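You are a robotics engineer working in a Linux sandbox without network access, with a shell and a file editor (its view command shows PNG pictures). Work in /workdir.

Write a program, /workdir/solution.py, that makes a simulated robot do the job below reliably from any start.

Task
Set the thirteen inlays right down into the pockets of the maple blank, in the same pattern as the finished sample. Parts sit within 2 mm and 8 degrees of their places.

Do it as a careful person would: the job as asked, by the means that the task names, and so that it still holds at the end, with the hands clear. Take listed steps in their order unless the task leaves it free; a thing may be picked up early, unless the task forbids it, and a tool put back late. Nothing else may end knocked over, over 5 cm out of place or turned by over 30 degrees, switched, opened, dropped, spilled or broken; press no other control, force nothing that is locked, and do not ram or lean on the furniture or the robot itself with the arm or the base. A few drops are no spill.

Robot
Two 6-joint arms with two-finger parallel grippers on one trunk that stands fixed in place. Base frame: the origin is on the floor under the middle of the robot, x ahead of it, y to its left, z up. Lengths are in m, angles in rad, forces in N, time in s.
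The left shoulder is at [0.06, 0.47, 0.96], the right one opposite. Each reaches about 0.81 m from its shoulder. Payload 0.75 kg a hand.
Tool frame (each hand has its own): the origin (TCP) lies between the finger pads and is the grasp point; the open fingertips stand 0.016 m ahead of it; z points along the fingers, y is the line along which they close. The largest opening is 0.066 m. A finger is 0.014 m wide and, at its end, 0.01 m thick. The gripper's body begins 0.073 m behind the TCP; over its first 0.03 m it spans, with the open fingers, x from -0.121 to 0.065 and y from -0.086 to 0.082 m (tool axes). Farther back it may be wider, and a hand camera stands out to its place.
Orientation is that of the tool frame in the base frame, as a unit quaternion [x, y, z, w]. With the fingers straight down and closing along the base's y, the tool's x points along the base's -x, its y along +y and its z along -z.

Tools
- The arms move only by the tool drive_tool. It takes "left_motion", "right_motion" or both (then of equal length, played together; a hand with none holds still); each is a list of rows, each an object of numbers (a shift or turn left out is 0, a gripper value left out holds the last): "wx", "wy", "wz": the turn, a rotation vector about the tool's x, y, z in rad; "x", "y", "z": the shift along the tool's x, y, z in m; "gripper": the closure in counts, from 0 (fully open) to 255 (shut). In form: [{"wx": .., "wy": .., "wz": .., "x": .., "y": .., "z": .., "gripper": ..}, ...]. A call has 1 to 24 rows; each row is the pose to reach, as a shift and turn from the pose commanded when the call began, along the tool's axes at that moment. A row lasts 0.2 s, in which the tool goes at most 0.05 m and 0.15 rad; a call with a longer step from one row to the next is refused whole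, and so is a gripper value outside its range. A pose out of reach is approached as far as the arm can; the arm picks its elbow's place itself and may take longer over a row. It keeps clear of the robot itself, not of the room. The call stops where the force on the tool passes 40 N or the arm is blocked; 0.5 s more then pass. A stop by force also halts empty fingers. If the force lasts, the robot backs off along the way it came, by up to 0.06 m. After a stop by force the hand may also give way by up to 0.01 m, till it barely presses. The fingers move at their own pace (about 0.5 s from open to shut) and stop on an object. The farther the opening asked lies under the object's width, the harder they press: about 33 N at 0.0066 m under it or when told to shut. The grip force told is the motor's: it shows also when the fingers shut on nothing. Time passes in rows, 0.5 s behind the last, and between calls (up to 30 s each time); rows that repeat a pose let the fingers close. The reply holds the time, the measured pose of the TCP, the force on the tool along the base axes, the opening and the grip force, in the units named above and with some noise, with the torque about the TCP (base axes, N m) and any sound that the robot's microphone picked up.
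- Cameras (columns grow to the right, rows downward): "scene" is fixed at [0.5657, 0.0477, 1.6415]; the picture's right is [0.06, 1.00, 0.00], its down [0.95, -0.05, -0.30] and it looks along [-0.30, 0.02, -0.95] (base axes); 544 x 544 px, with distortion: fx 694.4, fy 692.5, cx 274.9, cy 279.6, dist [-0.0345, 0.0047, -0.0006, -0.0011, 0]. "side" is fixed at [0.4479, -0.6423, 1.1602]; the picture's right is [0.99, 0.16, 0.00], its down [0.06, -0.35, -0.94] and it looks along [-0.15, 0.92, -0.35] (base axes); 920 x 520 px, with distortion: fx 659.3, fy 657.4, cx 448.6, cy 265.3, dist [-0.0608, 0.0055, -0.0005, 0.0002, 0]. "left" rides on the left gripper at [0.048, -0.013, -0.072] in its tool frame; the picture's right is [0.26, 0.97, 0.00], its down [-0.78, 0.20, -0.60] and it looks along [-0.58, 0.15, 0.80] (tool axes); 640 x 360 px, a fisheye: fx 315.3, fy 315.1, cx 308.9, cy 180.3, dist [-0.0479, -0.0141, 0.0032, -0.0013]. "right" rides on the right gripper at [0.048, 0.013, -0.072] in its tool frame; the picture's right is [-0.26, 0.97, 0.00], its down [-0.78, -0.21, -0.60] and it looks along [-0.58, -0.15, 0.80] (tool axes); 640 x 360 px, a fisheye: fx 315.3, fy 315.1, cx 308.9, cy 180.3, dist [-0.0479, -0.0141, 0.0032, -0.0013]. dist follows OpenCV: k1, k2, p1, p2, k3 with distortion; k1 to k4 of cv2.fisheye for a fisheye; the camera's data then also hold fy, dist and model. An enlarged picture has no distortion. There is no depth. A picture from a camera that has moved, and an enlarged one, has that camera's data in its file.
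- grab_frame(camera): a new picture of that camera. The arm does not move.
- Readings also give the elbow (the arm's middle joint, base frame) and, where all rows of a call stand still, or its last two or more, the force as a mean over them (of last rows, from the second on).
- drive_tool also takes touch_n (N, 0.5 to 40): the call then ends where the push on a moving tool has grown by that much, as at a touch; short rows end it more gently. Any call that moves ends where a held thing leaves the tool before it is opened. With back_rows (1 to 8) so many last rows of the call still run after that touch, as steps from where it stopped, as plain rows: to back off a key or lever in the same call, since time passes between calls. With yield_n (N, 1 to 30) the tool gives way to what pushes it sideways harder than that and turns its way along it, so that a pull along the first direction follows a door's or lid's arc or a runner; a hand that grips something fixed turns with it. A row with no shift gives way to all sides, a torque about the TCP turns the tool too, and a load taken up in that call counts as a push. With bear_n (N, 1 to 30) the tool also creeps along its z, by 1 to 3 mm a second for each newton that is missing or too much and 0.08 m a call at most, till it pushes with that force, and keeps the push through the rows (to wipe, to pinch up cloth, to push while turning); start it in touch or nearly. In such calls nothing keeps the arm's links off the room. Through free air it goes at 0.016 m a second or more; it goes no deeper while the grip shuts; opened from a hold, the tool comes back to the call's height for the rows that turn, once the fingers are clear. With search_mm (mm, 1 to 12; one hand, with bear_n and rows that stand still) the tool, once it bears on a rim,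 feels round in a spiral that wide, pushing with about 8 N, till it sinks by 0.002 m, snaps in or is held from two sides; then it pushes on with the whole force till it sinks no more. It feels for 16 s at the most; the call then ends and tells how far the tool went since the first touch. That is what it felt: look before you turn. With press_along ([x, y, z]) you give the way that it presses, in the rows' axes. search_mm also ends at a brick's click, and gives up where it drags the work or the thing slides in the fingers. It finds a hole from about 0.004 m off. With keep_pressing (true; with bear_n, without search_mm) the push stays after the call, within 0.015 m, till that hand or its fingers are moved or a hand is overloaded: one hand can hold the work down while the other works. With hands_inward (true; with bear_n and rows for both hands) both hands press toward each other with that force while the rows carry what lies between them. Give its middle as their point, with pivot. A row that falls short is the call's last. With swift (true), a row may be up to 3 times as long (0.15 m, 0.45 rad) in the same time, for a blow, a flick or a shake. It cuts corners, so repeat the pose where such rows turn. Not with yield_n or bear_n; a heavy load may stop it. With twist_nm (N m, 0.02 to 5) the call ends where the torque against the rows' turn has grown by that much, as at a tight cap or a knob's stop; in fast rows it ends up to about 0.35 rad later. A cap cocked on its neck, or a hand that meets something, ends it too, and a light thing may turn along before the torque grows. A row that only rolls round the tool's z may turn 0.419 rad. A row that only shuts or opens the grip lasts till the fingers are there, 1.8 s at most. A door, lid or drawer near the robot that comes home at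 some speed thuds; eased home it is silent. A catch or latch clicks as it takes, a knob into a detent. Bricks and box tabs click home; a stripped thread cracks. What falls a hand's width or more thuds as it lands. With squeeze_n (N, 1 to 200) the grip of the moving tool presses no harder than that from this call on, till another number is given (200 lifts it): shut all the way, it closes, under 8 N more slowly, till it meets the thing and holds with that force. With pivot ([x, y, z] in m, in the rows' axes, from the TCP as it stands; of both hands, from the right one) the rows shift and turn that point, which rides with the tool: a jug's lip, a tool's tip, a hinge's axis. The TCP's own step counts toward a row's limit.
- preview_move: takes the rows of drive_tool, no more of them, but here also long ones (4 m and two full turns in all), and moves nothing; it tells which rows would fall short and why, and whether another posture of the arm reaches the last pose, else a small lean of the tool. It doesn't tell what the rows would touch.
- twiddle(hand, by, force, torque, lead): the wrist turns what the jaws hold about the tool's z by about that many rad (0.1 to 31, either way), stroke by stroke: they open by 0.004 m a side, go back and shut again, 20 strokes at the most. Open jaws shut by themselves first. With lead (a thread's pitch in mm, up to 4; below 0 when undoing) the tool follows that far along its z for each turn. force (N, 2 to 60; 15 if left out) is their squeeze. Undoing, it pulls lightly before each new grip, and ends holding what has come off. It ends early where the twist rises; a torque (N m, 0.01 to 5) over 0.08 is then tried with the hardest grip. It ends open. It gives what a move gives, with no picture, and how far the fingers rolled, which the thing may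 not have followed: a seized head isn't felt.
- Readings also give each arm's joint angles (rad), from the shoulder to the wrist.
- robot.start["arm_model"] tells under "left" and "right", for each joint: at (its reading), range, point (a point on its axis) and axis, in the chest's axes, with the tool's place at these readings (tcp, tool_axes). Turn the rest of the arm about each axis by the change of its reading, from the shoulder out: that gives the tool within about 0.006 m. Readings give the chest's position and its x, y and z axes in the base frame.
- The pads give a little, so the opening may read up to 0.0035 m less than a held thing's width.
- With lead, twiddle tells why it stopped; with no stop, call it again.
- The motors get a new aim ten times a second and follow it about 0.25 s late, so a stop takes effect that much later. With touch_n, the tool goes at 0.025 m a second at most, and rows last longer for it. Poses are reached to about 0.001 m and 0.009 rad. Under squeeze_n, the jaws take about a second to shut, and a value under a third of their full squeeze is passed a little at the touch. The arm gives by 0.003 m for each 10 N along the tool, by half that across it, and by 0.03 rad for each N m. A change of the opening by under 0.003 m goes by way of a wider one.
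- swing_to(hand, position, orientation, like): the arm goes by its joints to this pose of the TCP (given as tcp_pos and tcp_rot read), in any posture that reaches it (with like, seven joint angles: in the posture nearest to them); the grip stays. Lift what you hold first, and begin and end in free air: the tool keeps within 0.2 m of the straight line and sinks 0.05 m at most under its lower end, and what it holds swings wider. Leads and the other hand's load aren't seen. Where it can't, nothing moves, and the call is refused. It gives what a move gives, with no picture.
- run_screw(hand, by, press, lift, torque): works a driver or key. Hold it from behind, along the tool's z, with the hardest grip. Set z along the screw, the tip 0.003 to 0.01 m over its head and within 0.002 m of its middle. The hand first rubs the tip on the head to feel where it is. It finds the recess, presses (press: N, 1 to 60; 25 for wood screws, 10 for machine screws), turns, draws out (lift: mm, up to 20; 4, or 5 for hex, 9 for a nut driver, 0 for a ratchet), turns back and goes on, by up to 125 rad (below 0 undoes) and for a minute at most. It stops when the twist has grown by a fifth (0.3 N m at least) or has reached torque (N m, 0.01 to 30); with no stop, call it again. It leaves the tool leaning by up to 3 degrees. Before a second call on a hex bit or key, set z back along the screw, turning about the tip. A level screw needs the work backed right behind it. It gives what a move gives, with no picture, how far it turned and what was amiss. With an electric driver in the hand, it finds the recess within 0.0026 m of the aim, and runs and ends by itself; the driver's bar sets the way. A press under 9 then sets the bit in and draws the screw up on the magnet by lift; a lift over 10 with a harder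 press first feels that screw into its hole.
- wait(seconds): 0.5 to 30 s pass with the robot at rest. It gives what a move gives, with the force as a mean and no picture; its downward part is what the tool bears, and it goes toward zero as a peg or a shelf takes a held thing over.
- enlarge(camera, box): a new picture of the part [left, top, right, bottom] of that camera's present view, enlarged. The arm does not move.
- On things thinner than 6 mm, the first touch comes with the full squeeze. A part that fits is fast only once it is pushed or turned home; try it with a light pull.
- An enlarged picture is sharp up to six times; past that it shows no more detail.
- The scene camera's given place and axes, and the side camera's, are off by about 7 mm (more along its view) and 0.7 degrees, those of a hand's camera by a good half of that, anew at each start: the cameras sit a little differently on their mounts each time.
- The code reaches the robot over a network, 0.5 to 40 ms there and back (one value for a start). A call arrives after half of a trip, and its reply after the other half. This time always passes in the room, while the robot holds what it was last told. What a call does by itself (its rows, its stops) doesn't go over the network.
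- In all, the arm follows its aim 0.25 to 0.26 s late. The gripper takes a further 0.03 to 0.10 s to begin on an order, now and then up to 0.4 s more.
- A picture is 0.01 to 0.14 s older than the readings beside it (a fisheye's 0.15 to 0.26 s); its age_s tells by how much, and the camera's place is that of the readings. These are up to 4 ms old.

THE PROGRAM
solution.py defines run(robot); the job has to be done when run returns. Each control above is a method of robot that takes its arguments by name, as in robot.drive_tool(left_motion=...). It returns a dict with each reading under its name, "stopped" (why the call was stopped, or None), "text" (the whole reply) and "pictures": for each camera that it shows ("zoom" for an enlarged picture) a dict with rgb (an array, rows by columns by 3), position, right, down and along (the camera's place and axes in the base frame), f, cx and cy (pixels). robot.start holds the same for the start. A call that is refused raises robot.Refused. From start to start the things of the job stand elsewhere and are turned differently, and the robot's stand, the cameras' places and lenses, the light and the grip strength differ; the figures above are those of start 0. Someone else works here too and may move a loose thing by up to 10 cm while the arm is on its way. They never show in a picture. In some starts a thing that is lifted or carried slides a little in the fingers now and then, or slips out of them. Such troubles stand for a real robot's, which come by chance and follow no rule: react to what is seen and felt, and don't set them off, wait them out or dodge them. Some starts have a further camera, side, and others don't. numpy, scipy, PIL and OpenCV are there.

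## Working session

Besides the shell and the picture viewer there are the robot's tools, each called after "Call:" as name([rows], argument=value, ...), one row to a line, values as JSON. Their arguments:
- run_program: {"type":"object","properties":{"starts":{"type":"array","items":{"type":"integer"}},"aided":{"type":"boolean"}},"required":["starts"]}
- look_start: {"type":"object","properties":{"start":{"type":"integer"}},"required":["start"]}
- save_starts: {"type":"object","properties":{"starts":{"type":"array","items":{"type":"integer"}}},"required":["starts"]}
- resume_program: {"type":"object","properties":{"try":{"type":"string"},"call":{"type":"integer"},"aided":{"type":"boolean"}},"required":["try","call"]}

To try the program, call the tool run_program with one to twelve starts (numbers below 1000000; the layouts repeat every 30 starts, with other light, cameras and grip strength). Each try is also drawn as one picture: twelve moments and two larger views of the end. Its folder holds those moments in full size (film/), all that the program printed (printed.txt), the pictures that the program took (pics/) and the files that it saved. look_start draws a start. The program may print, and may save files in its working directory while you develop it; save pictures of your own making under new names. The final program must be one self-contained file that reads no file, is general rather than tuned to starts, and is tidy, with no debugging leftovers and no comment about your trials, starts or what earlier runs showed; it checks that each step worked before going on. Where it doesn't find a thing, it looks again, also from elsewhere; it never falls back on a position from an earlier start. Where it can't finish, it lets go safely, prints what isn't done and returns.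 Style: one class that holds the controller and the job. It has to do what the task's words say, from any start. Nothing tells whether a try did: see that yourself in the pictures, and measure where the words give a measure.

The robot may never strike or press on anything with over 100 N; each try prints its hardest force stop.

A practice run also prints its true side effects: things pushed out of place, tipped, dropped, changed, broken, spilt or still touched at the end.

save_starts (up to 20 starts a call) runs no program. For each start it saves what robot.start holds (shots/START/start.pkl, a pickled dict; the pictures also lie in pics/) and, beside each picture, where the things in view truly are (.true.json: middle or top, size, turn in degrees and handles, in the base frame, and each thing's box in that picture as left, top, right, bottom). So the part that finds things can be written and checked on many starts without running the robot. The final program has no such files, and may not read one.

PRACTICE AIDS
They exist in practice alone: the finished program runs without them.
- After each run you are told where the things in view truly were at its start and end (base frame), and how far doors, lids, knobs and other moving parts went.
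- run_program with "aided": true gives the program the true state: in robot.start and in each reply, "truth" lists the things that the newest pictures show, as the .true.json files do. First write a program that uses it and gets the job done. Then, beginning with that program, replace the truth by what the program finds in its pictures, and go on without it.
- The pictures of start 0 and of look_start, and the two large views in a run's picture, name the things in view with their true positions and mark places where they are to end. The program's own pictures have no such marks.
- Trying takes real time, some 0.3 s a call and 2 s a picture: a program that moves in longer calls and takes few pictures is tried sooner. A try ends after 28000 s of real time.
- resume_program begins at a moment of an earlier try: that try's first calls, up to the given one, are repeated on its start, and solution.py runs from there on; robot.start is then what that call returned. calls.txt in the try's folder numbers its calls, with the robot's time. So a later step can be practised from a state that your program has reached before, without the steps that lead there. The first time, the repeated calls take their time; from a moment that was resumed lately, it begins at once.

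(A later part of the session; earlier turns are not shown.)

```bash
cd /workdir; sed -n 800,1180p src/m_job.py
```

```text
            guesses = [hand @ moved(held.gripped, np.r_[sight * ahead * MM, 0, angle * DEG, 0])
                       for ahead in (0, 4, -4) for angle in (0, 10, -10, 22, -22)]
            slid = max((refit_inlay(picture, held, guess, 9 * variance, 7 * MM) for guess in guesses), key=worth)
            if worth(slid) > worth(fit) + 0.1 * fit.count and slid.support > 0.6:
                fit, held.gripped = slid, inverse(hand) @ slid.pose
        if fit.support > 0.45:
            held.at = inverse(hand) @ fit.pose
        return fit.support > 0.45

    def best_delivery(self, arm, goals):
        """The cheapest way to bring the inlay, as it sits in the fingers now, to one of the goals."""
        held = arm.held
        grasp = Record(hands=inverse(held.at)[None], widths=np.array([held.width]))
        ways = self.deliveries(self.room(), arm, held.shape, grasp, goals)
        return Record(cost=ways.costs[0], end=ways.poses[0], goal=ways.goals[0])

    def let_go(self, arm):
        """Opens the fingers as far as there is room, and lifts the hand off."""
        width, arm.held = max(arm.held.width, arm.opening), None
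        self.set_fingers(arm, self.widest_opening(self.room(), self.hand(arm), width, np.array([3, 5, 8, 12]) * MM))
        self.withdraw(arm, 14 * MM)

    def set_down(self, arm, end=None):
        """Sets the held inlay down in that pose, or else wherever that is easy."""
        held = arm.held
        if end is None:
            way = self.best_delivery(arm, self.resting_places(self.room(), held.shape))
            end = way.end
            if np.isinf(way.cost):
                spot = self.resting_places(self.room(), held.shape)[0].at[:3, 3]
                end = leaning(spot, -np.arctan2(SHOULDERS[arm.side][1], spot[0]), 0.3) @ held.at
                end = laid(held.shape, end, self.floor_at(spot) + 3 * MM)
        floor, hand, self.unchecked = lowest(held.shape, end), end @ inverse(held.at), None
        self.travel(arm, shift(0, 0, 18 * MM) @ hand)
        self.refit_held(arm, self.look(arm, carry(self.hand(arm), held.at[:3, 3]), 0.06))
        hand = laid(held.shape, hand @ held.at, floor) @ inverse(held.at)
        self.settle(arm, shift(0, 0, 4 * MM) @ hand, 2 * MM)
        self.follow(arm, self.line(arm, shift(0, 0, -1 * MM) @ hand, 2 * MM), free=False)
        self.let_go(arm)
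        return self.presume(held.colour, held.shape, end, 0.7)

    def lay_aside(self, inlay):
        plan = self.clearing(inlay)
        self.pick(inlay, plan)
        self.set_down(plan.arm, plan.end)

    def slide_blank(self, near, across):
        """Takes the blank by its sides, near a point if it can, and slides it across the bench by this much."""
        width, along = np.ptp(BLANK_TOP[:, 0]), carry(inverse(self.blank), near)[1]
        grips = np.array([leaning([0, y, -8 * MM], heading, lean) for y in np.arange(-6, 7) * 26 * MM
                          for heading in (-np.pi / 2, np.pi / 2) for lean in np.arange(-6, 9) * 6 * DEG])
        arm, hand = self.best_hand(self.room(), self.blank @ grips, 8 * np.abs(grips[:, 1, 3] - along / 2),
                                   width + 4 * MM, 12 * MM)
        relative = inverse(self.blank) @ hand
        pocket = np.argmin([abs(at[1, 3] - relative[1, 3]) for _, at in POCKETS])
        self.travel(arm, shift(0, 0, 24 * MM) @ hand, opening=width + 18 * MM)
        self.require_blank(arm, self.look(arm, hand[:3, 3], 0.14), pocket, 5 * MM)
        self.settle(arm, self.blank @ relative, 2 * MM)
        try:
            self.set_fingers(arm, 0, squeeze_n=SQUEEZE)
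            start, way = self.hand(arm), self.blank[:3, 0]
            if abs(arm.opening + PAD_GIVE - width) > 3 * MM:
                raise Mishap('the fingers did not close on the blank as they should')
            end = shift(way * (across + np.sign(across) * SLIDING_LAG)) @ start
            self.follow(arm, self.line(arm, end, 3 * MM), free=False)
            self.assume_blank(shift(way * (gap(start, self.hand(arm))[:3] @ way)) @ self.blank)
        finally:
            self.set_fingers(arm, width + 18 * MM)
        self.withdraw(arm, 25 * MM)
        self.overview()
        if not self.sight_blank(arm, pocket, 0.03, 8 * DEG):
            raise Mishap('the blank is not where it was slid to')

    def make_room(self, inlay, pocket, plan):
        """Slides the blank a little if that frees an inlay which it hems in; returns whether it did."""
        bystanders = [carry(other.pose, SOLIDS[other.shape].corners) for other in self.loose
                      if not on_blank(other) and (other is inlay or not self.setbacks_with(other))]
        maps = height_maps(bystanders + [carry(self.sample, SAMPLE_BODY.corners)])
        blank, options = self.blank, [(plan.cost - 1.5, 0.0)]
        for across in BLANK_SLIDES - carry(inverse(self.bench), blank[:3, 3])[0]:
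            passed = np.array([blank @ shift(across * share, 0, -6 * MM) for share in (0.5, 1)])
            if abs(across) > 10 * MM and intrusion(maps, passed, BASE_EDGES.points)[1].max() <= 0:
                self.state[24:26] = passed[1, :2, 3]
                options.append((self.plan(inlay, pocket).cost + 30 * abs(across), across))
        self.state[24:26], across = blank[:2, 3], min(options, key=lambda option: option[0])[1]
        if across:
            self.slide_blank(inlay.pose[:3, 3], across)
        return bool(across)

    def off_seat(self, arm, pocket):
        """How far the held inlay's lower face is from the pocket's floor."""
        return foot(self.hand(arm) @ arm.held.at) - foot(self.seat(pocket))

    def sight_pocket(self, arm, pocket, reach, clear=True):
        """Measures the blank and, if it is clear of that, the held inlay; returns how far it is from its seat."""
        held = arm.held
        picture = self.look(arm, carry(self.hand(arm), held.at[:3, 3]) - self.off_seat(arm, pocket) / 2, 0.125)
        if clear and not self.refit_held(arm, picture):
            raise Mishap(f'the {name(held)} is not seen in the fingers')
        block(picture, [(SOLIDS[held.shape], self.hand(arm) @ held.at)])
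        self.require_blank(arm, picture, pocket, reach)
        return self.off_seat(arm, pocket)

    def require_blank(self, arm, picture, pocket, reach):
        if not any(self.fit_blank(arm, picture, pocket, span) for span in (reach, 3 * reach)):
            raise Mishap('the blank is not where it was')

    def choose_hook(self, arm, way, tried):
        """The corner to enter by: one toward the arm, for which the hand has room, and not one that has just failed."""
        held, goal = arm.held, way.goal
        seat, grip = self.seat(goal.pocket), inverse(goal.at) @ way.end @ inverse(held.at)
        away = outward(arm.side, seat) @ seat[:3, :3]
        hooks = HOOKS[held.shape] + [Record(tilt=goal.tilt, down=np.zeros(3), pull=np.zeros(3), cost=2)]
        poses = np.vstack([way_in(held.shape, hook, goal.tilt, 0, [1, 6, 13]) for hook in hooks])
        hands = seat @ shift(2 * MM * UP) @ poses @ grip
        costs = self.rate(self.room(), arm, hands, np.full(len(hands), held.width), 0)
        costs = [0.5 * min(cost, 50) + hook.cost + 0.6 * (hook.down + unit(hook.pull)) @ away + (hook.pull @ away > 0)
                 + 0.7 * sum(hook.down @ other.down > 0.9 for other in tried)
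                 for hook, cost in zip(hooks, costs.reshape(-1, 3).max(1))]
        return hooks[np.argmin(costs)]

    def enter(self, arm, way, hook, aim):
        """Holds the inlay over its pocket by sight, and leads it in with a little twisting of the wrist."""
        held, pocket = arm.held, way.goal.pocket
        spin = inverse(way.goal.at) @ way.end
        poses = way_in(held.shape, hook, way.goal.tilt, aim @ self.seat(pocket)[:3, :3]) @ spin
        hands = self.seat(pocket) @ poses @ inverse(held.at)
        for _ in range(3):
            self.follow(arm, self.line(arm, backed_off(hands[0], 3 * MM))[:-1] + self.run_up(arm, hands[0]))
            self.sight_pocket(arm, pocket, 4 * MM)
            hands = self.seat(pocket) @ poses @ inverse(held.at)
            if np.linalg.norm(gap(hands[0], self.hand(arm))[:3]) < 3.5 * MM:
                break
        path, rows = np.array([self.posture(arm, hand) for hand in hands]), np.arange(len(hands))
        descent = path[7] - path[1]
        run_up = np.sign(descent) * np.maximum(0.01 - np.abs(descent), 0) * [1, 0, 1, 0, 0, 0]
        path -= np.outer(np.interp(rows, [1, 4.5], [1, 0]), run_up)
        path[:, 5] += np.interp(rows, [6, 7, 19, 21], [0, 2.5, 2.5, 0]) * DEG * np.where(rows % 4 < 2, 1, -1)
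        self.follow(arm, path, free=False)
        self.doubt_blank(1 * MM, 0.3 * DEG)

    def press(self, arm, hand, depths, sway=0.0, drag=np.zeros(3)):
        """Presses down from a pose by these depths in turn, swaying, twisting and at last dragging; then eases off."""
        away = outward(arm.side, hand)
        radius, path = (hand[:3, 3] - SHOULDERS[arm.side]) @ away, []
        for k, depth in enumerate(depths):
            aside = drag * np.clip(3 * k / len(depths) - 1.3, 0, 1) - SLIDE * max(depth, 0) * away
            joints = self.posture(arm, shift(aside - depth * UP) @ hand)
            size = np.clip(min(k, len(depths) - 2 - k) / 2, 0, 1)
            joints[0] += size * sway / radius * np.sin(k * np.pi / 3)
            joints[5] += size * 3 * DEG * (1 if k % 4 < 2 else -1)
            path.append(joints)
        self.follow(arm, path, free=False)
        self.send(arm, [self.posture(arm, shift(0, 0, -2 * MM) @ self.hand(arm)) - SAG] * 2)
        arm.direction = np.zeros(6)
        self.doubt_blank(1 * MM, 0.3 * DEG)

    def insert(self, arm, pocket, end):
        """Brings the held inlay into its pocket and lets it go there; each miss corrects the aim of the next try."""
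        held, aim, tried = arm.held, -1.5 * MM * outward(arm.side, end), []
        self.travel(arm, shift(0, 0, POCKET_DEPTH + 14 * MM) @ end @ inverse(held.at))
        for leeway in np.minimum(1.3 + 0.5 * np.arange(MOST_TRIES), 3) * MM:
            self.sight_pocket(arm, pocket, 5 * MM)
            way = self.best_delivery(arm, self.seat_goals(pocket))
            if way.cost > 12 or np.linalg.norm(gap(held.first, held.at)[3:]) > 14 * DEG:
                raise Mishap(f'the {name(held)} sits badly in the fingers')
            if np.linalg.norm(gap(self.hand(arm) @ held.at, way.end)[3:]) > 0.5:
                self.travel(arm, shift(0, 0, POCKET_DEPTH + 14 * MM) @ way.end @ inverse(held.at))
            tried.append(self.choose_hook(arm, way, tried))
            last, self.unchecked = inverse(self.seat(pocket)) @ way.end, pocket
            deep = 1.7 * MM + 0.6 * (foot(way.end) - foot(self.seat(pocket)))[2]
            self.enter(arm, way, tried[-1], aim)
            off = self.sight_pocket(arm, pocket, 4 * MM, clear=False)
            aside, slid = np.linalg.norm(off[:2]), np.linalg.norm(gap(held.first, held.at)[:3])
            if (off[2] > deep or aside > 1.3 * MM or slid > 2.5 * MM) and off[2] < POCKET_DEPTH and aside < 2.3 * MM:
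                self.press(arm, shift(0, 0, 2 * MM) @ self.seat(pocket) @ last @ inverse(held.at),
                           np.linspace(2, 7, 20) * MM, 1.8 * MM)
                off, deep = self.sight_pocket(arm, pocket, 4 * MM, clear=False), deep + 1.3 * MM
            if off[2] < deep and np.linalg.norm(off[:2]) < leeway:
                return self.let_go(arm)
            aim = aim - 0.35 * off * [1, 1, 0]
            aim *= min(1, 3.5 * MM / np.linalg.norm(aim))
            self.withdraw(arm, 15 * MM)
        raise Mishap(f'the {name(held)} does not go into its pocket')

    # ------------------------------------------------------------ checking the work

    def judge(self, picture, pocket):
        """How the right inlay sits in a pocket, by a picture in which the blank has been fitted."""
        seat, (colour, shape), bodies = self.seat(pocket), self.kind(pocket), picture.bodies
        picture.bodies = [(solid, at) for solid, at in bodies if np.linalg.norm(at[:3, 3] - seat[:3, 3]) > 5 * MM]
        picture.bodies += self.seated(self.done - {pocket})
        variance = scatter([0.5 * MM, 0.5 * MM, 3 * MM], [5 * DEG, 5 * DEG, 2 * DEG])
        fit = refit_inlay(picture, Record(colour=colour, shape=shape), seat, variance, 3 * MM, BLANK_HEIGHT + 1 * MM)
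        picture.bodies, off = bodies, gap(seat, fit.pose)
        aside, tilt = np.linalg.norm(off[:2]), np.linalg.norm(off[3:])
        near = fit.support > 0.8 and fit.coloured > 0.5 and aside < 2.5 * MM and -1.2 * MM < off[2] < 6 * MM
        home = near and aside < 1 * MM and off[2] < 1.2 * MM and tilt < 4 * DEG
        return Record(home=home, proud=near and not home and tilt < 20 * DEG, pose=fit.pose)

    def check(self, pockets, heading):
        """Looks slantwise at neighbouring pockets, from this heading, and judges each."""
        middle = pockets[len(pockets) // 2]
        arm, picture = self.view(self.seat(middle)[:3, 3], 0.135, 0.12, heading=heading, lean=25 * DEG)
        block(picture, self.seated(set(pockets) - self.done))
        self.require_blank(arm, picture, middle, 4 * MM)
        return [self.judge(picture, k) for k in pockets]

    def press_home(self, pocket, at):
        """Presses with the shut fingertips on an inlay that stands proud; one on the rim is dragged off it."""
        top = carry(self.seat(pocket), THICKNESS / 2 * UP)
        astray = (foot(at) - foot(self.seat(pocket))) * [1, 1, 0]
        hands = np.array([leaning(top, heading, lean) @ shift(-PAD_HALF_WIDTH * np.sign(lean), 0, 0)
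                          for heading, lean in zip(HEADINGS, LEANS)])
        arm, hand = self.best_hand(self.room(filled=[]), hands, 0.1 * HEADINGS ** 2, 0, 0)
        relative = inverse(self.blank) @ hand
        self.travel(arm, shift(0, 0, 16 * MM) @ self.blank @ relative, opening=0, squeeze_n=SQUEEZE)
        self.fit_blank(arm, self.look(arm, top, 0.14), pocket, 5 * MM)
        hand = shift(0, 0, 3 * MM) @ self.blank @ relative
        self.settle(arm, shift(0, 0, 5 * MM) @ hand, 1.5 * MM)
        self.press(arm, hand, np.minimum(np.linspace(-3, 12, 22), 8) * MM,
                   drag=-2 * astray * (np.linalg.norm(astray) > 1.4 * MM))
        self.withdraw(arm, 14 * MM)

    def confirm(self, pocket):
        """Looks, and presses if need be, till an inlay is right down; otherwise it counts as loose again."""
        self.done.discard(pocket)
        misses, self.unchecked = 0, None
        for heading in (0, 0.7, -0.7, 0.35):
            verdict, = self.check([pocket], heading)
            if verdict.home:
                return self.done.add(pocket)
            misses += not verdict.proud
            if misses == 3 or heading == 0.35:
                break
            if verdict.proud:
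                self.press_home(pocket, verdict.pose)
        colour, shape = self.kind(pocket)
        self.presume(colour, shape, shift(0, 0, 3 * MM) @ self.seat(pocket), 0.4)
        raise Mishap(f'the {colour} {shape} does not sit in its pocket')

    def review(self):
        """Looks over all the inlays that have been set, and sees to those that are no longer right down."""
        for group in ((0, 1, 2), (3, 4, 5), (6,), (7, 8, 9), (10, 11, 12)):
            pockets = [k for k in group if k in self.done and k not in self.reviewed]
            for pocket, verdict in zip(pockets, self.check(pockets, -0.3) if pockets else ()):
                if not verdict.home:
                    self.failures[pocket] += 1
                    self.confirm(pocket)
                self.reviewed.add(pocket)

    # ------------------------------------------------------------ the whole job

    def take(self, inlay, pocket, plan):
        """Has a close look at an inlay and takes it up; returns the plan by which it did so."""
        try:
            inlay = self.inspect(inlay, plan)
            plan = self.plan(inlay, pocket)
            hemmed_in = plan.cost > AWKWARD and self.setbacks_with(inlay) and not on_blank(inlay)
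            if hemmed_in and self.make_room(inlay, pocket, plan):
                inlay = self.inspect(inlay, self.plan(inlay, pocket))
                plan = self.plan(inlay, pocket)
            self.pick(inlay, plan)
        except Mishap:
            self.setbacks.append(inlay)
            raise
        return plan

    def fill(self, pocket, inlay, plan):
        """Takes an inlay to its pocket, by way of a resting place where it has to be gripped anew."""
        for _ in range(4):
            plan = self.take(inlay, pocket, plan)
            if plan.goal.pocket is not None:
                self.reviewed.clear()
                self.failures[pocket] += 1
                self.insert(plan.arm, pocket, plan.end)
                self.confirm(pocket)
                self.failures[pocket] -= 1
                self.searches = 0
                return
            inlay = self.set_down(plan.arm, plan.end)
        self.failures[pocket] += 1
        raise Mishap(f'the {name(inlay)} cannot be turned the right way')

    def stray(self):
        """A loose inlay that lies on the blank and is worth a try, if there is one."""
        return next((inlay for k in self.open_pockets() for inlay in self.candidates(self.kind(k))[0]
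                     if on_blank(inlay) and self.setbacks_with(inlay) < MOST_SETBACKS / 2), None)

    def clear_blank(self, inlay):
        """Takes a stray inlay off the blank; a neighbour that hems it in is taken out first."""
        try:
            inlay = self.inspect(inlay, self.clearing(inlay))
            pocket = self.blocking_neighbour(inlay)
            if pocket is not None:
                self.done.remove(pocket)
                self.unchecked = pocket
                self.lay_aside(self.set_inlay(pocket))
                inlay = self.inspect(inlay, self.clearing(inlay))
            self.lay_aside(inlay)
        except Mishap:
            self.setbacks.append(inlay)
            raise

    def free_hands(self):
        """Lifts the hands clear, and sets down what they still hold."""
        for arm in self.arms.values():
            if arm.held and arm.opening < 3 * MM:
                arm.held = None
            if not arm.parked and arm.command is not None:
                self.withdraw(arm, 20 * MM, opening=None if arm.held else arm.opening + 4 * MM)
            if arm.held:
                self.set_down(arm)

    def prepare(self):
        """Finds the blank, measures the arms against it, and reads the pattern."""
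        self.find_blank()
        for arm in self.arms.values():
            self.calibrate(arm)
        if np.linalg.norm(gap(self.bench, self.blank)[:2]) < 25 * MM:
            self.bench = self.blank
        overview = self.learn_pattern()
        self.order_pockets()
        self.survey(overview)

    def advance(self):
        """Does the next step of the job; returns whether there was one."""
        if self.troubled:
            self.free_hands()
            if self.unchecked is not None:
                self.confirm(self.unchecked)
            if self.earlier:
                self.survey(self.overview())
            self.troubled = False
        if not self.earlier:
            self.prepare()
        if self.stray():
            self.clear_blank(self.stray())
            return True
        task = self.next_task()
        if task.cost > OUT_OF_TURN and self.lacking() and self.searches < min(task.cost / 6, MOST_SEARCHES):
            self.search()
        elif np.isfinite(task.cost):
            self.fill(task.pocket, task.inlay, task.plan)
        elif self.done - self.reviewed:
            self.review()
        else:
            return False
        return True

    def note(self, trouble):
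        print(f'Looking again: {trouble}.')

    def run(self):
        mishaps = 0
        while mishaps < (MOST_MISHAPS if self.earlier else 4):
            try:
                if not self.advance():
                    break
            except Mishap as trouble:
                self.note(trouble)
                mishaps, self.troubled = mishaps + 1, True
        self.leave()

    def leave(self):
        """Takes the hands away and tells how far the job has got."""
        for step in (self.free_hands, self.free_hands, self.park_both):
            try:
                step()
            except Mishap as trouble:
                self.note(trouble)
        missing = [f'{self.colours[k] or "the"} {POCKETS[k][0]} (pocket {k + 1} from the right)'
                   for k in range(len(POCKETS)) if k not in self.done]
        print('Not set: ' + ', '.join(missing) if missing else 'All thirteen inlays are set.')


def run(robot):
    InlaySetter(robot).run()
```

```bash
cd /workdir; cat exp/devhead.py; cat exp/lean.py; grep -n -i "judge\|HOME\|OUT\|PROUD" runs/029_start307/log.txt | cut -c1-200 | head -120
```

```text
# ======================================================================= development hooks
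import pickle, time, functools, traceback, os
np.set_printoptions(precision=4,suppress=True,linewidth=200)
def show(six): return '[%s |%s]'%(' '.join('%.1f'%x for x in six[:3]*1000),' '.join('%.1f'%x for x in six[3:]/DEG))
def mm(v): return '(%s)'%' '.join('%.1f'%x for x in np.asarray(v)*1000)
CALLS=open('calls.pkl','wb'); LOG=open('log.txt','w'); G=Record(n=0,clock=0,calls=0,job=None,pic=None,reply=None)
def say(*a): print('%4d %5.0f'%(G.calls,G.clock),*a,file=LOG,flush=True)
def overlay(p,f,good=(0,255,0)):
    if not hasattr(p,'im') or not hasattr(f,'edges'): return
    for q,h in zip(project(p,carry(f.at,f.edges.points)),f.hits):
        if np.abs(q).max()<5000: cv2.circle(p.im,tuple(np.round(q*16).astype(int)),12,good if h>0.4 else (255,0,255),-1,cv2.LINE_AA,4)
    cv2.imwrite('v%03d.jpg'%p.n,p.im)
def keep(p,**more):
    G.n+=1; p.n=G.n; G.pic=p; j=G.job
    pickle.dump(dict(rgb=cv2.imencode('.png',p.rgb)[1],f=p.f,centre=p.centre,at=p.at,blank=j.blank,board=j.board,bench=j.bench,sample=j.sample,done=set(j.done),call=G.calls,**more),open('k%03d.pkl'%p.n,'wb'))
    p.im=np.clip(255*(p.rgb[:,:,::-1]/255.)**0.7,0,255).astype(np.uint8); cv2.imwrite('v%03d.jpg'%p.n,p.im)
def tilt_of(T): return np.degrees(np.arccos(min(1,abs(T[2,2]))))
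def told(x): return '%s %s %s t%.0f y%.0f s%.2f'%(x.colour,x.shape,mm(x.pose[:3,3]),tilt_of(x.pose),np.degrees(np.arctan2(x.pose[1,0],x.pose[0,0])),x.support)
class Spy:
    def __init__(s,robot): s.r=robot; s.start=robot.start; s.Refused=robot.Refused
    def __getattr__(s,name):
        def call(**k):
            r=getattr(s.r,name)(**k); G.calls+=1; G.clock=r.get('clock',G.clock); G.reply=r
            for side,arm in G.job.arms.items() if G.job else ():
                if side+'_joint angles' in r and (side+'_motion' in k or k.get('camera')==side or k.get('hand')==side):
                    import sys; fr=sys._getframe(1); names=[]
                    while fr and len(names)<4:
                        if fr.f_code.co_name not in ('new','send','follow','<genexpr>'): names.append(fr.f_code.co_name)
                        fr=fr.f_back
                    q=np.array(r[side+'_joint angles'])[[0,1,3,4,5,6]]*JOINT_SIGNS[side]
                    pickle.dump(dict(n=G.calls,t=G.clock,name=name,who=names,side=side,q=q,F=r[side+'_ft_force'],T=r[side+'_ft_torque'],o=r[side+'_opening'],rows=k.get(side+'_motion'),cmd0=arm.command,hand=moved(hand_at(side,q+G.job.state[arm.zeros]),G.job.state[arm.flex]),stopped=r.get('stopped')),CALLS); CALLS.flush()
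            if r.get('stopped') or 'search_mm' in k:
                say('  !',name,r.get('stopped'),[l for l in r['text'].split('\n') if not l.startswith(('left','right','chest','clock','stopped'))])
            elif name=='drive_tool':
                x=[l for l in r['text'].split('\n') if l.strip() and not l.startswith(('left','right','chest','clock','stopped'))]
                if x: say('  ~',x)
            return r
        return call
def after(owner,name):
    def deco(hook):
        old=owner[name] if isinstance(owner,dict) else getattr(owner,name)
        def new(*a,**k):
            out=old(*a,**k); hook(out,*a,**k); return out
        owner.__setitem__(name,new) if isinstance(owner,dict) else setattr(owner,name,new)
    return deco
J=InlaySetter
@after(J,'look')
def _(p,s,arm,target,width): keep(p,arm={k:v for k,v in vars(arm).items() if k!='lens'})
@after(J,'overview')
def _(p,s): keep(p,arm={}); say('overview pic',p.n,'cast',p.cast)
@after(globals(),'fit_pose')
def _(f,p,*a,**k): G.fit=f; G.fits=getattr(G,'fits',[])[-4:]+[f]
@after(globals(),'refit_inlay')
def _(f,p,inlay,guess,*a,**k): f.guess=guess; G.refits=getattr(G,'refits',[])[-20:]+[f]
@after(J,'find_own_fingertips')
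def _(ok,s,arm): overlay(G.pic,G.fit); say('fingertips',arm.side,ok,'%.2f'%G.fit.support,show(gap(CAMERA_MOUNTS[arm.side],arm.mount)))
@after(J,'learn')
def _(o,s,arm,spot,surprise,information): G.surprise=surprise
@after(J,'fit_blank')
def _(ok,s,arm,p,pocket,*a,**k): G.fit=G.fit if len(G.fits)<5 else max(G.fits,key=lambda f:f.evidence); overlay(p,G.fit,(255,255,0)); say('   blank pic',p.n,pocket,ok,'s%.2f n%d'%(G.fit.support,G.fit.count),show(G.surprise) if ok else '')
_fb=J.fit_blank
def fit_blank(*a,**k): G.fits=[]; return _fb(*a,**k)
J.fit_blank=fit_blank
@after(J,'calibrate')
def _(o,s,arm): say('calibrated',arm.side,'cast',s.casts[arm.side],s.state[arm.zeros]/DEG,'blank',s.state[24:])
@after(J,'read_sample')
def _(o,s,p): say('sample',p.n,''.join((c or '?')[0] for c in s.colours),None if s.sample is None else twist(s.sample)[[0,1,5]])
@after(J,'note_inlays')
def _(found,s,p,*a):
    for f in found: overlay(p,f); say('   found pic',p.n,told(f))
@after(J,'plan')
def _(p,s,inlay,pocket):
    say('plan',pocket,told(inlay),'cost %.1f'%p.cost,*((p.arm.side,'w%.0f'%(p.width*1e3),'slant %.0f>%.0f'%(slant(p.hand)/DEG,slant(p.end@p.grasp)/DEG),'roll %.0f'%np.degrees(np.arcsin(p.hand[2,1])),'seat' if p.goal.pocket is not None else 'rest %s t%.0f'%(mm(p.end[:3,3]),tilt_of(p.end))) if np.isfinite(p.cost) else ()))
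_track=J.track
def track(s,arm,inlay,reach):
    G.refits=[]
    try: _track(s,arm,inlay,reach)
    finally: f=max(G.refits,key=lambda f:f.merit); overlay(G.pic,f); say('   track pic',G.pic.n,'s%.2f c%.2f n%d'%(f.support,f.coloured,f.count),show(gap(f.guess,f.pose)),'z %.1f'%(f.pose[2,3]*1e3))
J.track=track
@after(J,'set_fingers')
def _(o,s,arm,opening,**k): say('   fingers %.1f -> %.1f'%(opening*1e3,arm.opening*1e3),'hand',mm(s.hand(arm)[:3,3]))
_held=J.refit_held
def refit_held(s,arm,p):
    before=arm.held.at; G.refits=[]; ok=_held(s,arm,p); H=s.hand(arm)@arm.held.at
    f=min(G.refits,key=lambda f:np.abs(f.pose-H).max()); overlay(p,f)
    say('   held pic',p.n,ok,'s%.2f c%.2f n%d'%(f.support,f.coloured,f.count),'first' if f is G.refits[0] else 'SLID(%.2f)'%G.refits[0].support,show(gap(before,arm.held.at)),'o%.1f'%(arm.opening*1e3)); return ok
J.refit_held=refit_held
@after(J,'sight_pocket')
def _(off,s,arm,pocket,reach,clear=True): say('  off' if clear else '  RESULT',mm(off if clear else G.R@off),'tilt %.1f'%tilt_of(s.hand(arm)@arm.held.at),'q',arm.joints.round(2))
@after(J,'judge')
def _(ok,s,p,pocket): f=G.refits[-1]; overlay(p,f); say('  '+('HOME' if ok.home else 'PROUD' if ok.proud else 'OUT'),pocket,'pic',p.n,'s%.2f c%.2f n%d'%(f.support,f.coloured,f.count),show(gap(f.guess,f.pose)))
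@after(J,'press_home')
def _(o,s,pocket,at): say('  PRESSED',pocket,mm(foot(at)-foot(s.seat(pocket))))
@after(J,'enter')
def _(o,s,arm,way,hook,aim):
    seat=s.seat(way.goal.pocket); out=outward(arm.side,seat); o=out@seat[:3,:3]; G.R=np.array([out,np.cross(UP,out),UP])
    say('  ENTER',arm.held.shape,way.goal.pocket,arm.side,'sl%.0f'%(slant(s.hand(arm))/DEG),'tilt%.0f'%(np.linalg.norm(hook.tilt)/DEG),'wend%.0f'%(np.linalg.norm(way.goal.tilt)/DEG),'down%.0f pull%.0f'%tuple(np.degrees(np.arccos(-unit(v)@o)) for v in (hook.down,hook.pull)),'aim',mm(G.R@aim),'F',(G.R@G.reply[arm.side+'_ft_force']).round(0))
@after(J,'press')
def _(o,s,arm,hand,depths,sway=0,drag=0): say('  PRESS sway%.1f'%(sway*1e3))
@after(J,'order_pockets')
def _(o,s): say('order',s.earlier)
@after(J,'assume_blank')
def _(o,s,at): say('assume blank',twist(at)[[0,1,5]])
@after(J,'survey')
def _(o,s,p): say('survey',len(s.loose),'lacking',s.lacking())
@after(J,'search')
def _(o,s): say('SEARCHED',s.searches,len(s.loose),'lacking',s.lacking())
def note(s,trouble): say('MISHAP',trouble); print('M%d'%G.calls,trouble)
J.note=note
def run(robot):
    G.job=J(Spy(robot)); t0=time.process_time()
    try: G.job.run()
    except Exception: say(traceback.format_exc()); raise
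    say('END cpu %.0f'%(time.process_time()-t0))
@after(J,'clearing')
def _(p,s,inlay): say('clearing',inlay.shape,mm(inlay.pose[:3,3]),'t%.0f'%tilt_of(inlay.pose),'cost %.1f'%p.cost,*((p.arm.side,'w%.0f'%(p.width*1e3),'slant %.0f'%(slant(p.hand)/DEG),'roll %.0f'%np.degrees(np.arcsin(p.hand[2,1])),'t%.0f'%tilt_of(p.end)) if np.isfinite(p.cost) else ()))
# experiment: a full job in which some inlays are let go askew over their pockets
_insert=J.insert
def insert(s,arm,k,end):
    if not hasattr(G,'rng'):
        G.rng=np.random.default_rng(int(abs(s.robot.start['left_tcp_pos'][0])*1e5)); G.spoilt=set()
    first=k not in G.spoilt; G.spoilt.add(k); held=arm.held
    if not first or G.rng.random()>(0.8 if held.shape=='dot' else 0.1): return _insert(s,arm,k,end)
    s.travel(arm, shift(0, 0, POCKET_DEPTH + 14 * MM) @ end @ inverse(held.at)); s.sight_pocket(arm,k,5*MM)
    way=s.best_delivery(arm,s.seat_goals(k)); a=G.rng.uniform(0,6.28); r=G.rng.uniform(1.8,3.2)*MM
    hand=shift(r*np.cos(a),r*np.sin(a),5.5*MM)@way.end@inverse(held.at)
    s.settle(arm,shift(0,0,3*MM)@hand,1*MM); s.settle(arm,hand,1*MM)
    say('ASKEW',s.kind(k),k,mm(s.off_seat(arm,k))); print('A%d'%G.calls,held.shape,k); s.let_go(arm)
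J.insert=insert
@after(J,'blocking_neighbour')
def _(k,s,inlay): say('NEIGHBOUR',k); (k is not None) and print('N%d'%G.calls,k)
68:  92   204   HOME 0 pic 28 s0.97 c1.00 n49 [-0.2 -0.4 -0.1 |-0.2 -0.9 -0.3]
157: 177   362   PROUD 2 pic 60 s0.87 c1.00 n40 [0.0 -0.1 0.8 |0.2 7.1 -0.2]
162: 185   379   PROUD 2 pic 62 s0.89 c1.00 n55 [-0.0 -0.0 2.4 |1.0 12.3 -0.5]
167: 194   398   PROUD 2 pic 64 s0.91 c1.00 n59 [0.0 0.2 2.8 |-0.3 13.1 -0.8]
172: 204   418   PROUD 2 pic 66 s0.87 c1.00 n40 [0.0 0.2 1.2 |-0.3 5.9 -0.6]
231: 275   572   HOME 4 pic 84 s0.96 c1.00 n35 [0.0 0.1 0.1 |1.2 -0.3 0.7]
244: 301   632   PROUD 5 pic 89 s0.94 c1.00 n33 [0.1 0.0 2.9 |3.3 1.0 0.1]
249: 310   649   OUT 5 pic 91 s0.61 c0.99 n48 [0.2 -0.6 2.3 |15.0 8.1 -0.0]
251: 312   654   PROUD 5 pic 92 s0.94 c1.00 n33 [0.1 -0.0 2.5 |1.9 1.4 -0.0]
256: 320   670   PROUD 5 pic 94 s0.91 c1.00 n32 [0.1 0.2 2.8 |-4.3 0.5 -0.0]
310: 401   860   HOME 4 pic 112 s0.97 c1.00 n36 [0.0 0.1 -0.1 |0.8 -0.3 0.2]
331: 428   923   HOME 8 pic 120 s0.92 c1.00 n44 [-0.1 0.0 -0.1 |-0.3 0.6 -0.0]
371: 486  1048   OUT 10 pic 136 s0.74 c1.00 n46 [-0.1 -0.2 0.1 |1.5 -3.5 -0.0]
373: 488  1051   PROUD 10 pic 137 s0.91 c1.00 n47 [-0.1 -0.4 2.1 |0.7 -8.7 1.1]
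378: 496  1067   PROUD 10 pic 139 s0.91 c1.00 n58 [-0.0 0.0 2.9 |0.6 -12.3 -0.6]
383: 504  1083   PROUD 10 pic 141 s0.83 c1.00 n65 [0.2 -0.4 3.2 |1.3 -13.5 0.0]
594: 746  1576   HOME 5 pic 211 s0.98 c1.00 n28 [-0.1 0.3 -0.4 |-0.3 -1.7 0.0]
622: 775  1631   HOME 6 pic 222 s0.96 c1.00 n58 [-0.1 0.2 -0.1 |-0.4 -1.6 -0.7]
661: 847  1786   OUT 7 pic 236 s0.27 c0.98 n56 [-1.3 -2.5 -0.7 |11.4 -6.4 -0.1]
663: 849  1788   OUT 7 pic 237 s0.24 c0.87 n57 [-0.6 -0.9 0.7 |4.9 -4.9 -0.1]
665: 851  1793   OUT 7 pic 238 s0.26 c0.88 n54 [-1.3 -0.8 1.5 |5.3 -4.6 0.3]
709: 917  1957   HOME 7 pic 252 s0.98 c1.00 n31 [-0.1 -0.2 -0.2 |0.2 -1.3 0.0]
731: 943  2030   HOME 10 pic 260 s0.98 c1.00 n41 [-0.0 -0.1 -0.2 |0.7 -1.5 0.1]
752: 966  2076   HOME 9 pic 268 s0.92 c1.00 n55 [-0.2 0.0 -0.3 |-0.3 -0.7 -0.3]
805:1017  2171   PROUD 2 pic 287 s0.81 c1.00 n78 [0.0 1.7 1.6 |-0.8 -1.8 0.1]
810:1025  2187   OUT 2 pic 289 s0.59 c0.00 n47 [0.4 -1.1 -2.1 |4.7 -6.4 -2.8]
812:1027  2194   HOME 2 pic 290 s0.93 c1.00 n79 [-0.4 -0.1 0.9 |0.1 -0.8 0.2]
865:1100  2352   HOME 1 pic 311 s0.97 c1.00 n29 [-0.1 -0.2 -0.2 |-0.1 -0.8 -0.0]
917:1145  2449   OUT 3 pic 330 s0.70 c1.00 n58 [0.0 -0.6 2.1 |-9.0 9.2 -1.0]
919:1147  2453   OUT 3 pic 331 s0.72 c1.00 n51 [0.5 -0.7 0.7 |-4.7 6.5 -0.4]
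921:1149  2459   OUT 3 pic 332 s0.54 c1.00 n57 [-0.1 -0.7 1.4 |-7.0 5.5 -0.9]
961:1205  2564   HOME 3 pic 347 s0.96 c1.00 n53 [-0.2 0.0 -0.1 |-0.5 -0.0 -0.2]
1006:1300  2756   HOME 12 pic 368 s0.95 c1.00 n49 [-0.2 0.5 -0.1 |0.5 -1.0 0.6]
1019:1320  2794   OUT 11 pic 373 s0.87 c1.00 n55 [-0.2 3.2 0.3 |-0.3 -1.4 0.2]
1021:1322  2798   OUT 11 pic 374 s0.21 c0.90 n56 [-1.4 2.5 2.9 |-8.9 -1.7 0.1]
1023:1324  2804   HOME 11 pic 375 s0.88 c1.00 n36 [0.1 0.8 -0.4 |-1.0 -0.8 -0.1]
1025:1329  2814   HOME 0 pic 376 s0.93 c1.00 n39 [-0.2 -0.1 -0.1 |-0.7 -0.9 -0.3]
1026:1329  2814   HOME 1 pic 376 s0.97 c1.00 n28 [-0.0 -0.0 -0.2 |-0.9 -1.1 0.0]
1027:1329  2814   OUT 2 pic 376 s0.75 c1.00 n50 [-0.2 -0.4 1.5 |-2.6 9.0 1.5]
1029:1331  2817   OUT 2 pic 377 s0.78 c1.00 n41 [-0.1 -0.4 0.8 |-0.6 7.5 1.0]
1031:1333  2823   OUT 2 pic 378 s0.56 c0.98 n81 [-0.4 -0.0 3.4 |0.3 11.1 -3.2]
1033:1335  2829   PROUD 2 pic 379 s0.84 c1.00 n57 [-0.4 -0.5 2.9 |0.5 15.4 0.2]
1038:1343  2846   PROUD 2 pic 381 s0.83 c1.00 n39 [-0.1 0.5 -0.0 |-1.1 6.5 -1.7]
1101:1440  3056   OUT 2 pic 407 s0.43 c1.00 n69 [0.1 0.6 2.8 |-4.3 0.5 1.7]
1103:1442  3062   OUT 2 pic 408 s0.62 c1.00 n51 [0.9 -1.8 2.7 |3.0 -0.2 3.7]
1105:1444  3068   OUT 2 pic 409 s0.36 c1.00 n47 [0.3 0.9 1.7 |-2.2 0.2 2.8]
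1201:1594  3392   HOME 2 pic 448 s0.94 c1.00 n38 [0.0 -0.1 0.3 |-0.3 -1.2 -0.1]
1203:1596  3395   HOME 0 pic 449 s0.94 c1.00 n45 [-0.2 -0.1 0.1 |-0.7 -0.6 -0.7]
1204:1596  3395   HOME 1 pic 449 s0.98 c1.00 n29 [-0.0 -0.1 -0.0 |-0.7 -0.8 -0.0]
1205:1596  3395   HOME 2 pic 449 s0.96 c1.00 n59 [-0.0 0.1 0.5 |-0.1 -1.0 -0.1]
1207:1598  3398   HOME 3 pic 450 s0.95 c1.00 n54 [-0.2 0.1 -0.3 |-0.2 -0.3 -0.1]
1208:1598  3398   HOME 4 pic 450 s0.96 c1.00 n36 [0.0 0.1 -0.1 |1.3 -0.0 0.4]
1209:1598  3398   HOME 5 pic 450 s0.98 c1.00 n29 [-0.1 0.1 -0.4 |0.1 -1.3 0.0]
1211:1600  3401   HOME 6 pic 451 s0.94 c1.00 n61 [-0.0 0.1 -0.1 |-0.1 -0.7 -0.3]
1213:1605  3411   HOME 7 pic 452 s0.98 c1.00 n30 [-0.2 -0.2 -0.1 |-0.1 -1.0 0.0]
1214:1605  3411   HOME 8 pic 452 s0.92 c1.00 n44 [-0.0 0.2 -0.1 |-0.5 0.8 0.1]
1215:1605  3411   HOME 9 pic 452 s0.92 c1.00 n55 [-0.2 0.0 -0.1 |-0.2 -0.2 -0.2]
1217:1607  3414   HOME 10 pic 453 s0.91 c1.00 n44 [-0.1 -0.1 -0.1 |0.5 -0.4 -0.0]
1218:1607  3414   OUT 11 pic 453 s0.87 c1.00 n55 [-0.2 3.3 0.6 |-0.2 -1.5 0.2]
1219:1607  3414   HOME 12 pic 453 s0.96 c1.00 n49 [-0.1 0.4 -0.2 |0.1 -1.2 0.3]
1221:1609  3417   OUT 11 pic 454 s0.46 c1.00 n55 [-0.5 3.4 0.6 |-2.3 3.0 0.3]
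1223:1611  3421   OUT 11 pic 455 s0.15 c0.90 n56 [-1.3 2.3 3.3 |-8.7 -2.5 -0.3]
1225:1613  3426   HOME 11 pic 456 s0.91 c1.00 n37 [0.1 0.8 -0.5 |-1.1 -0.5 0.3]
```

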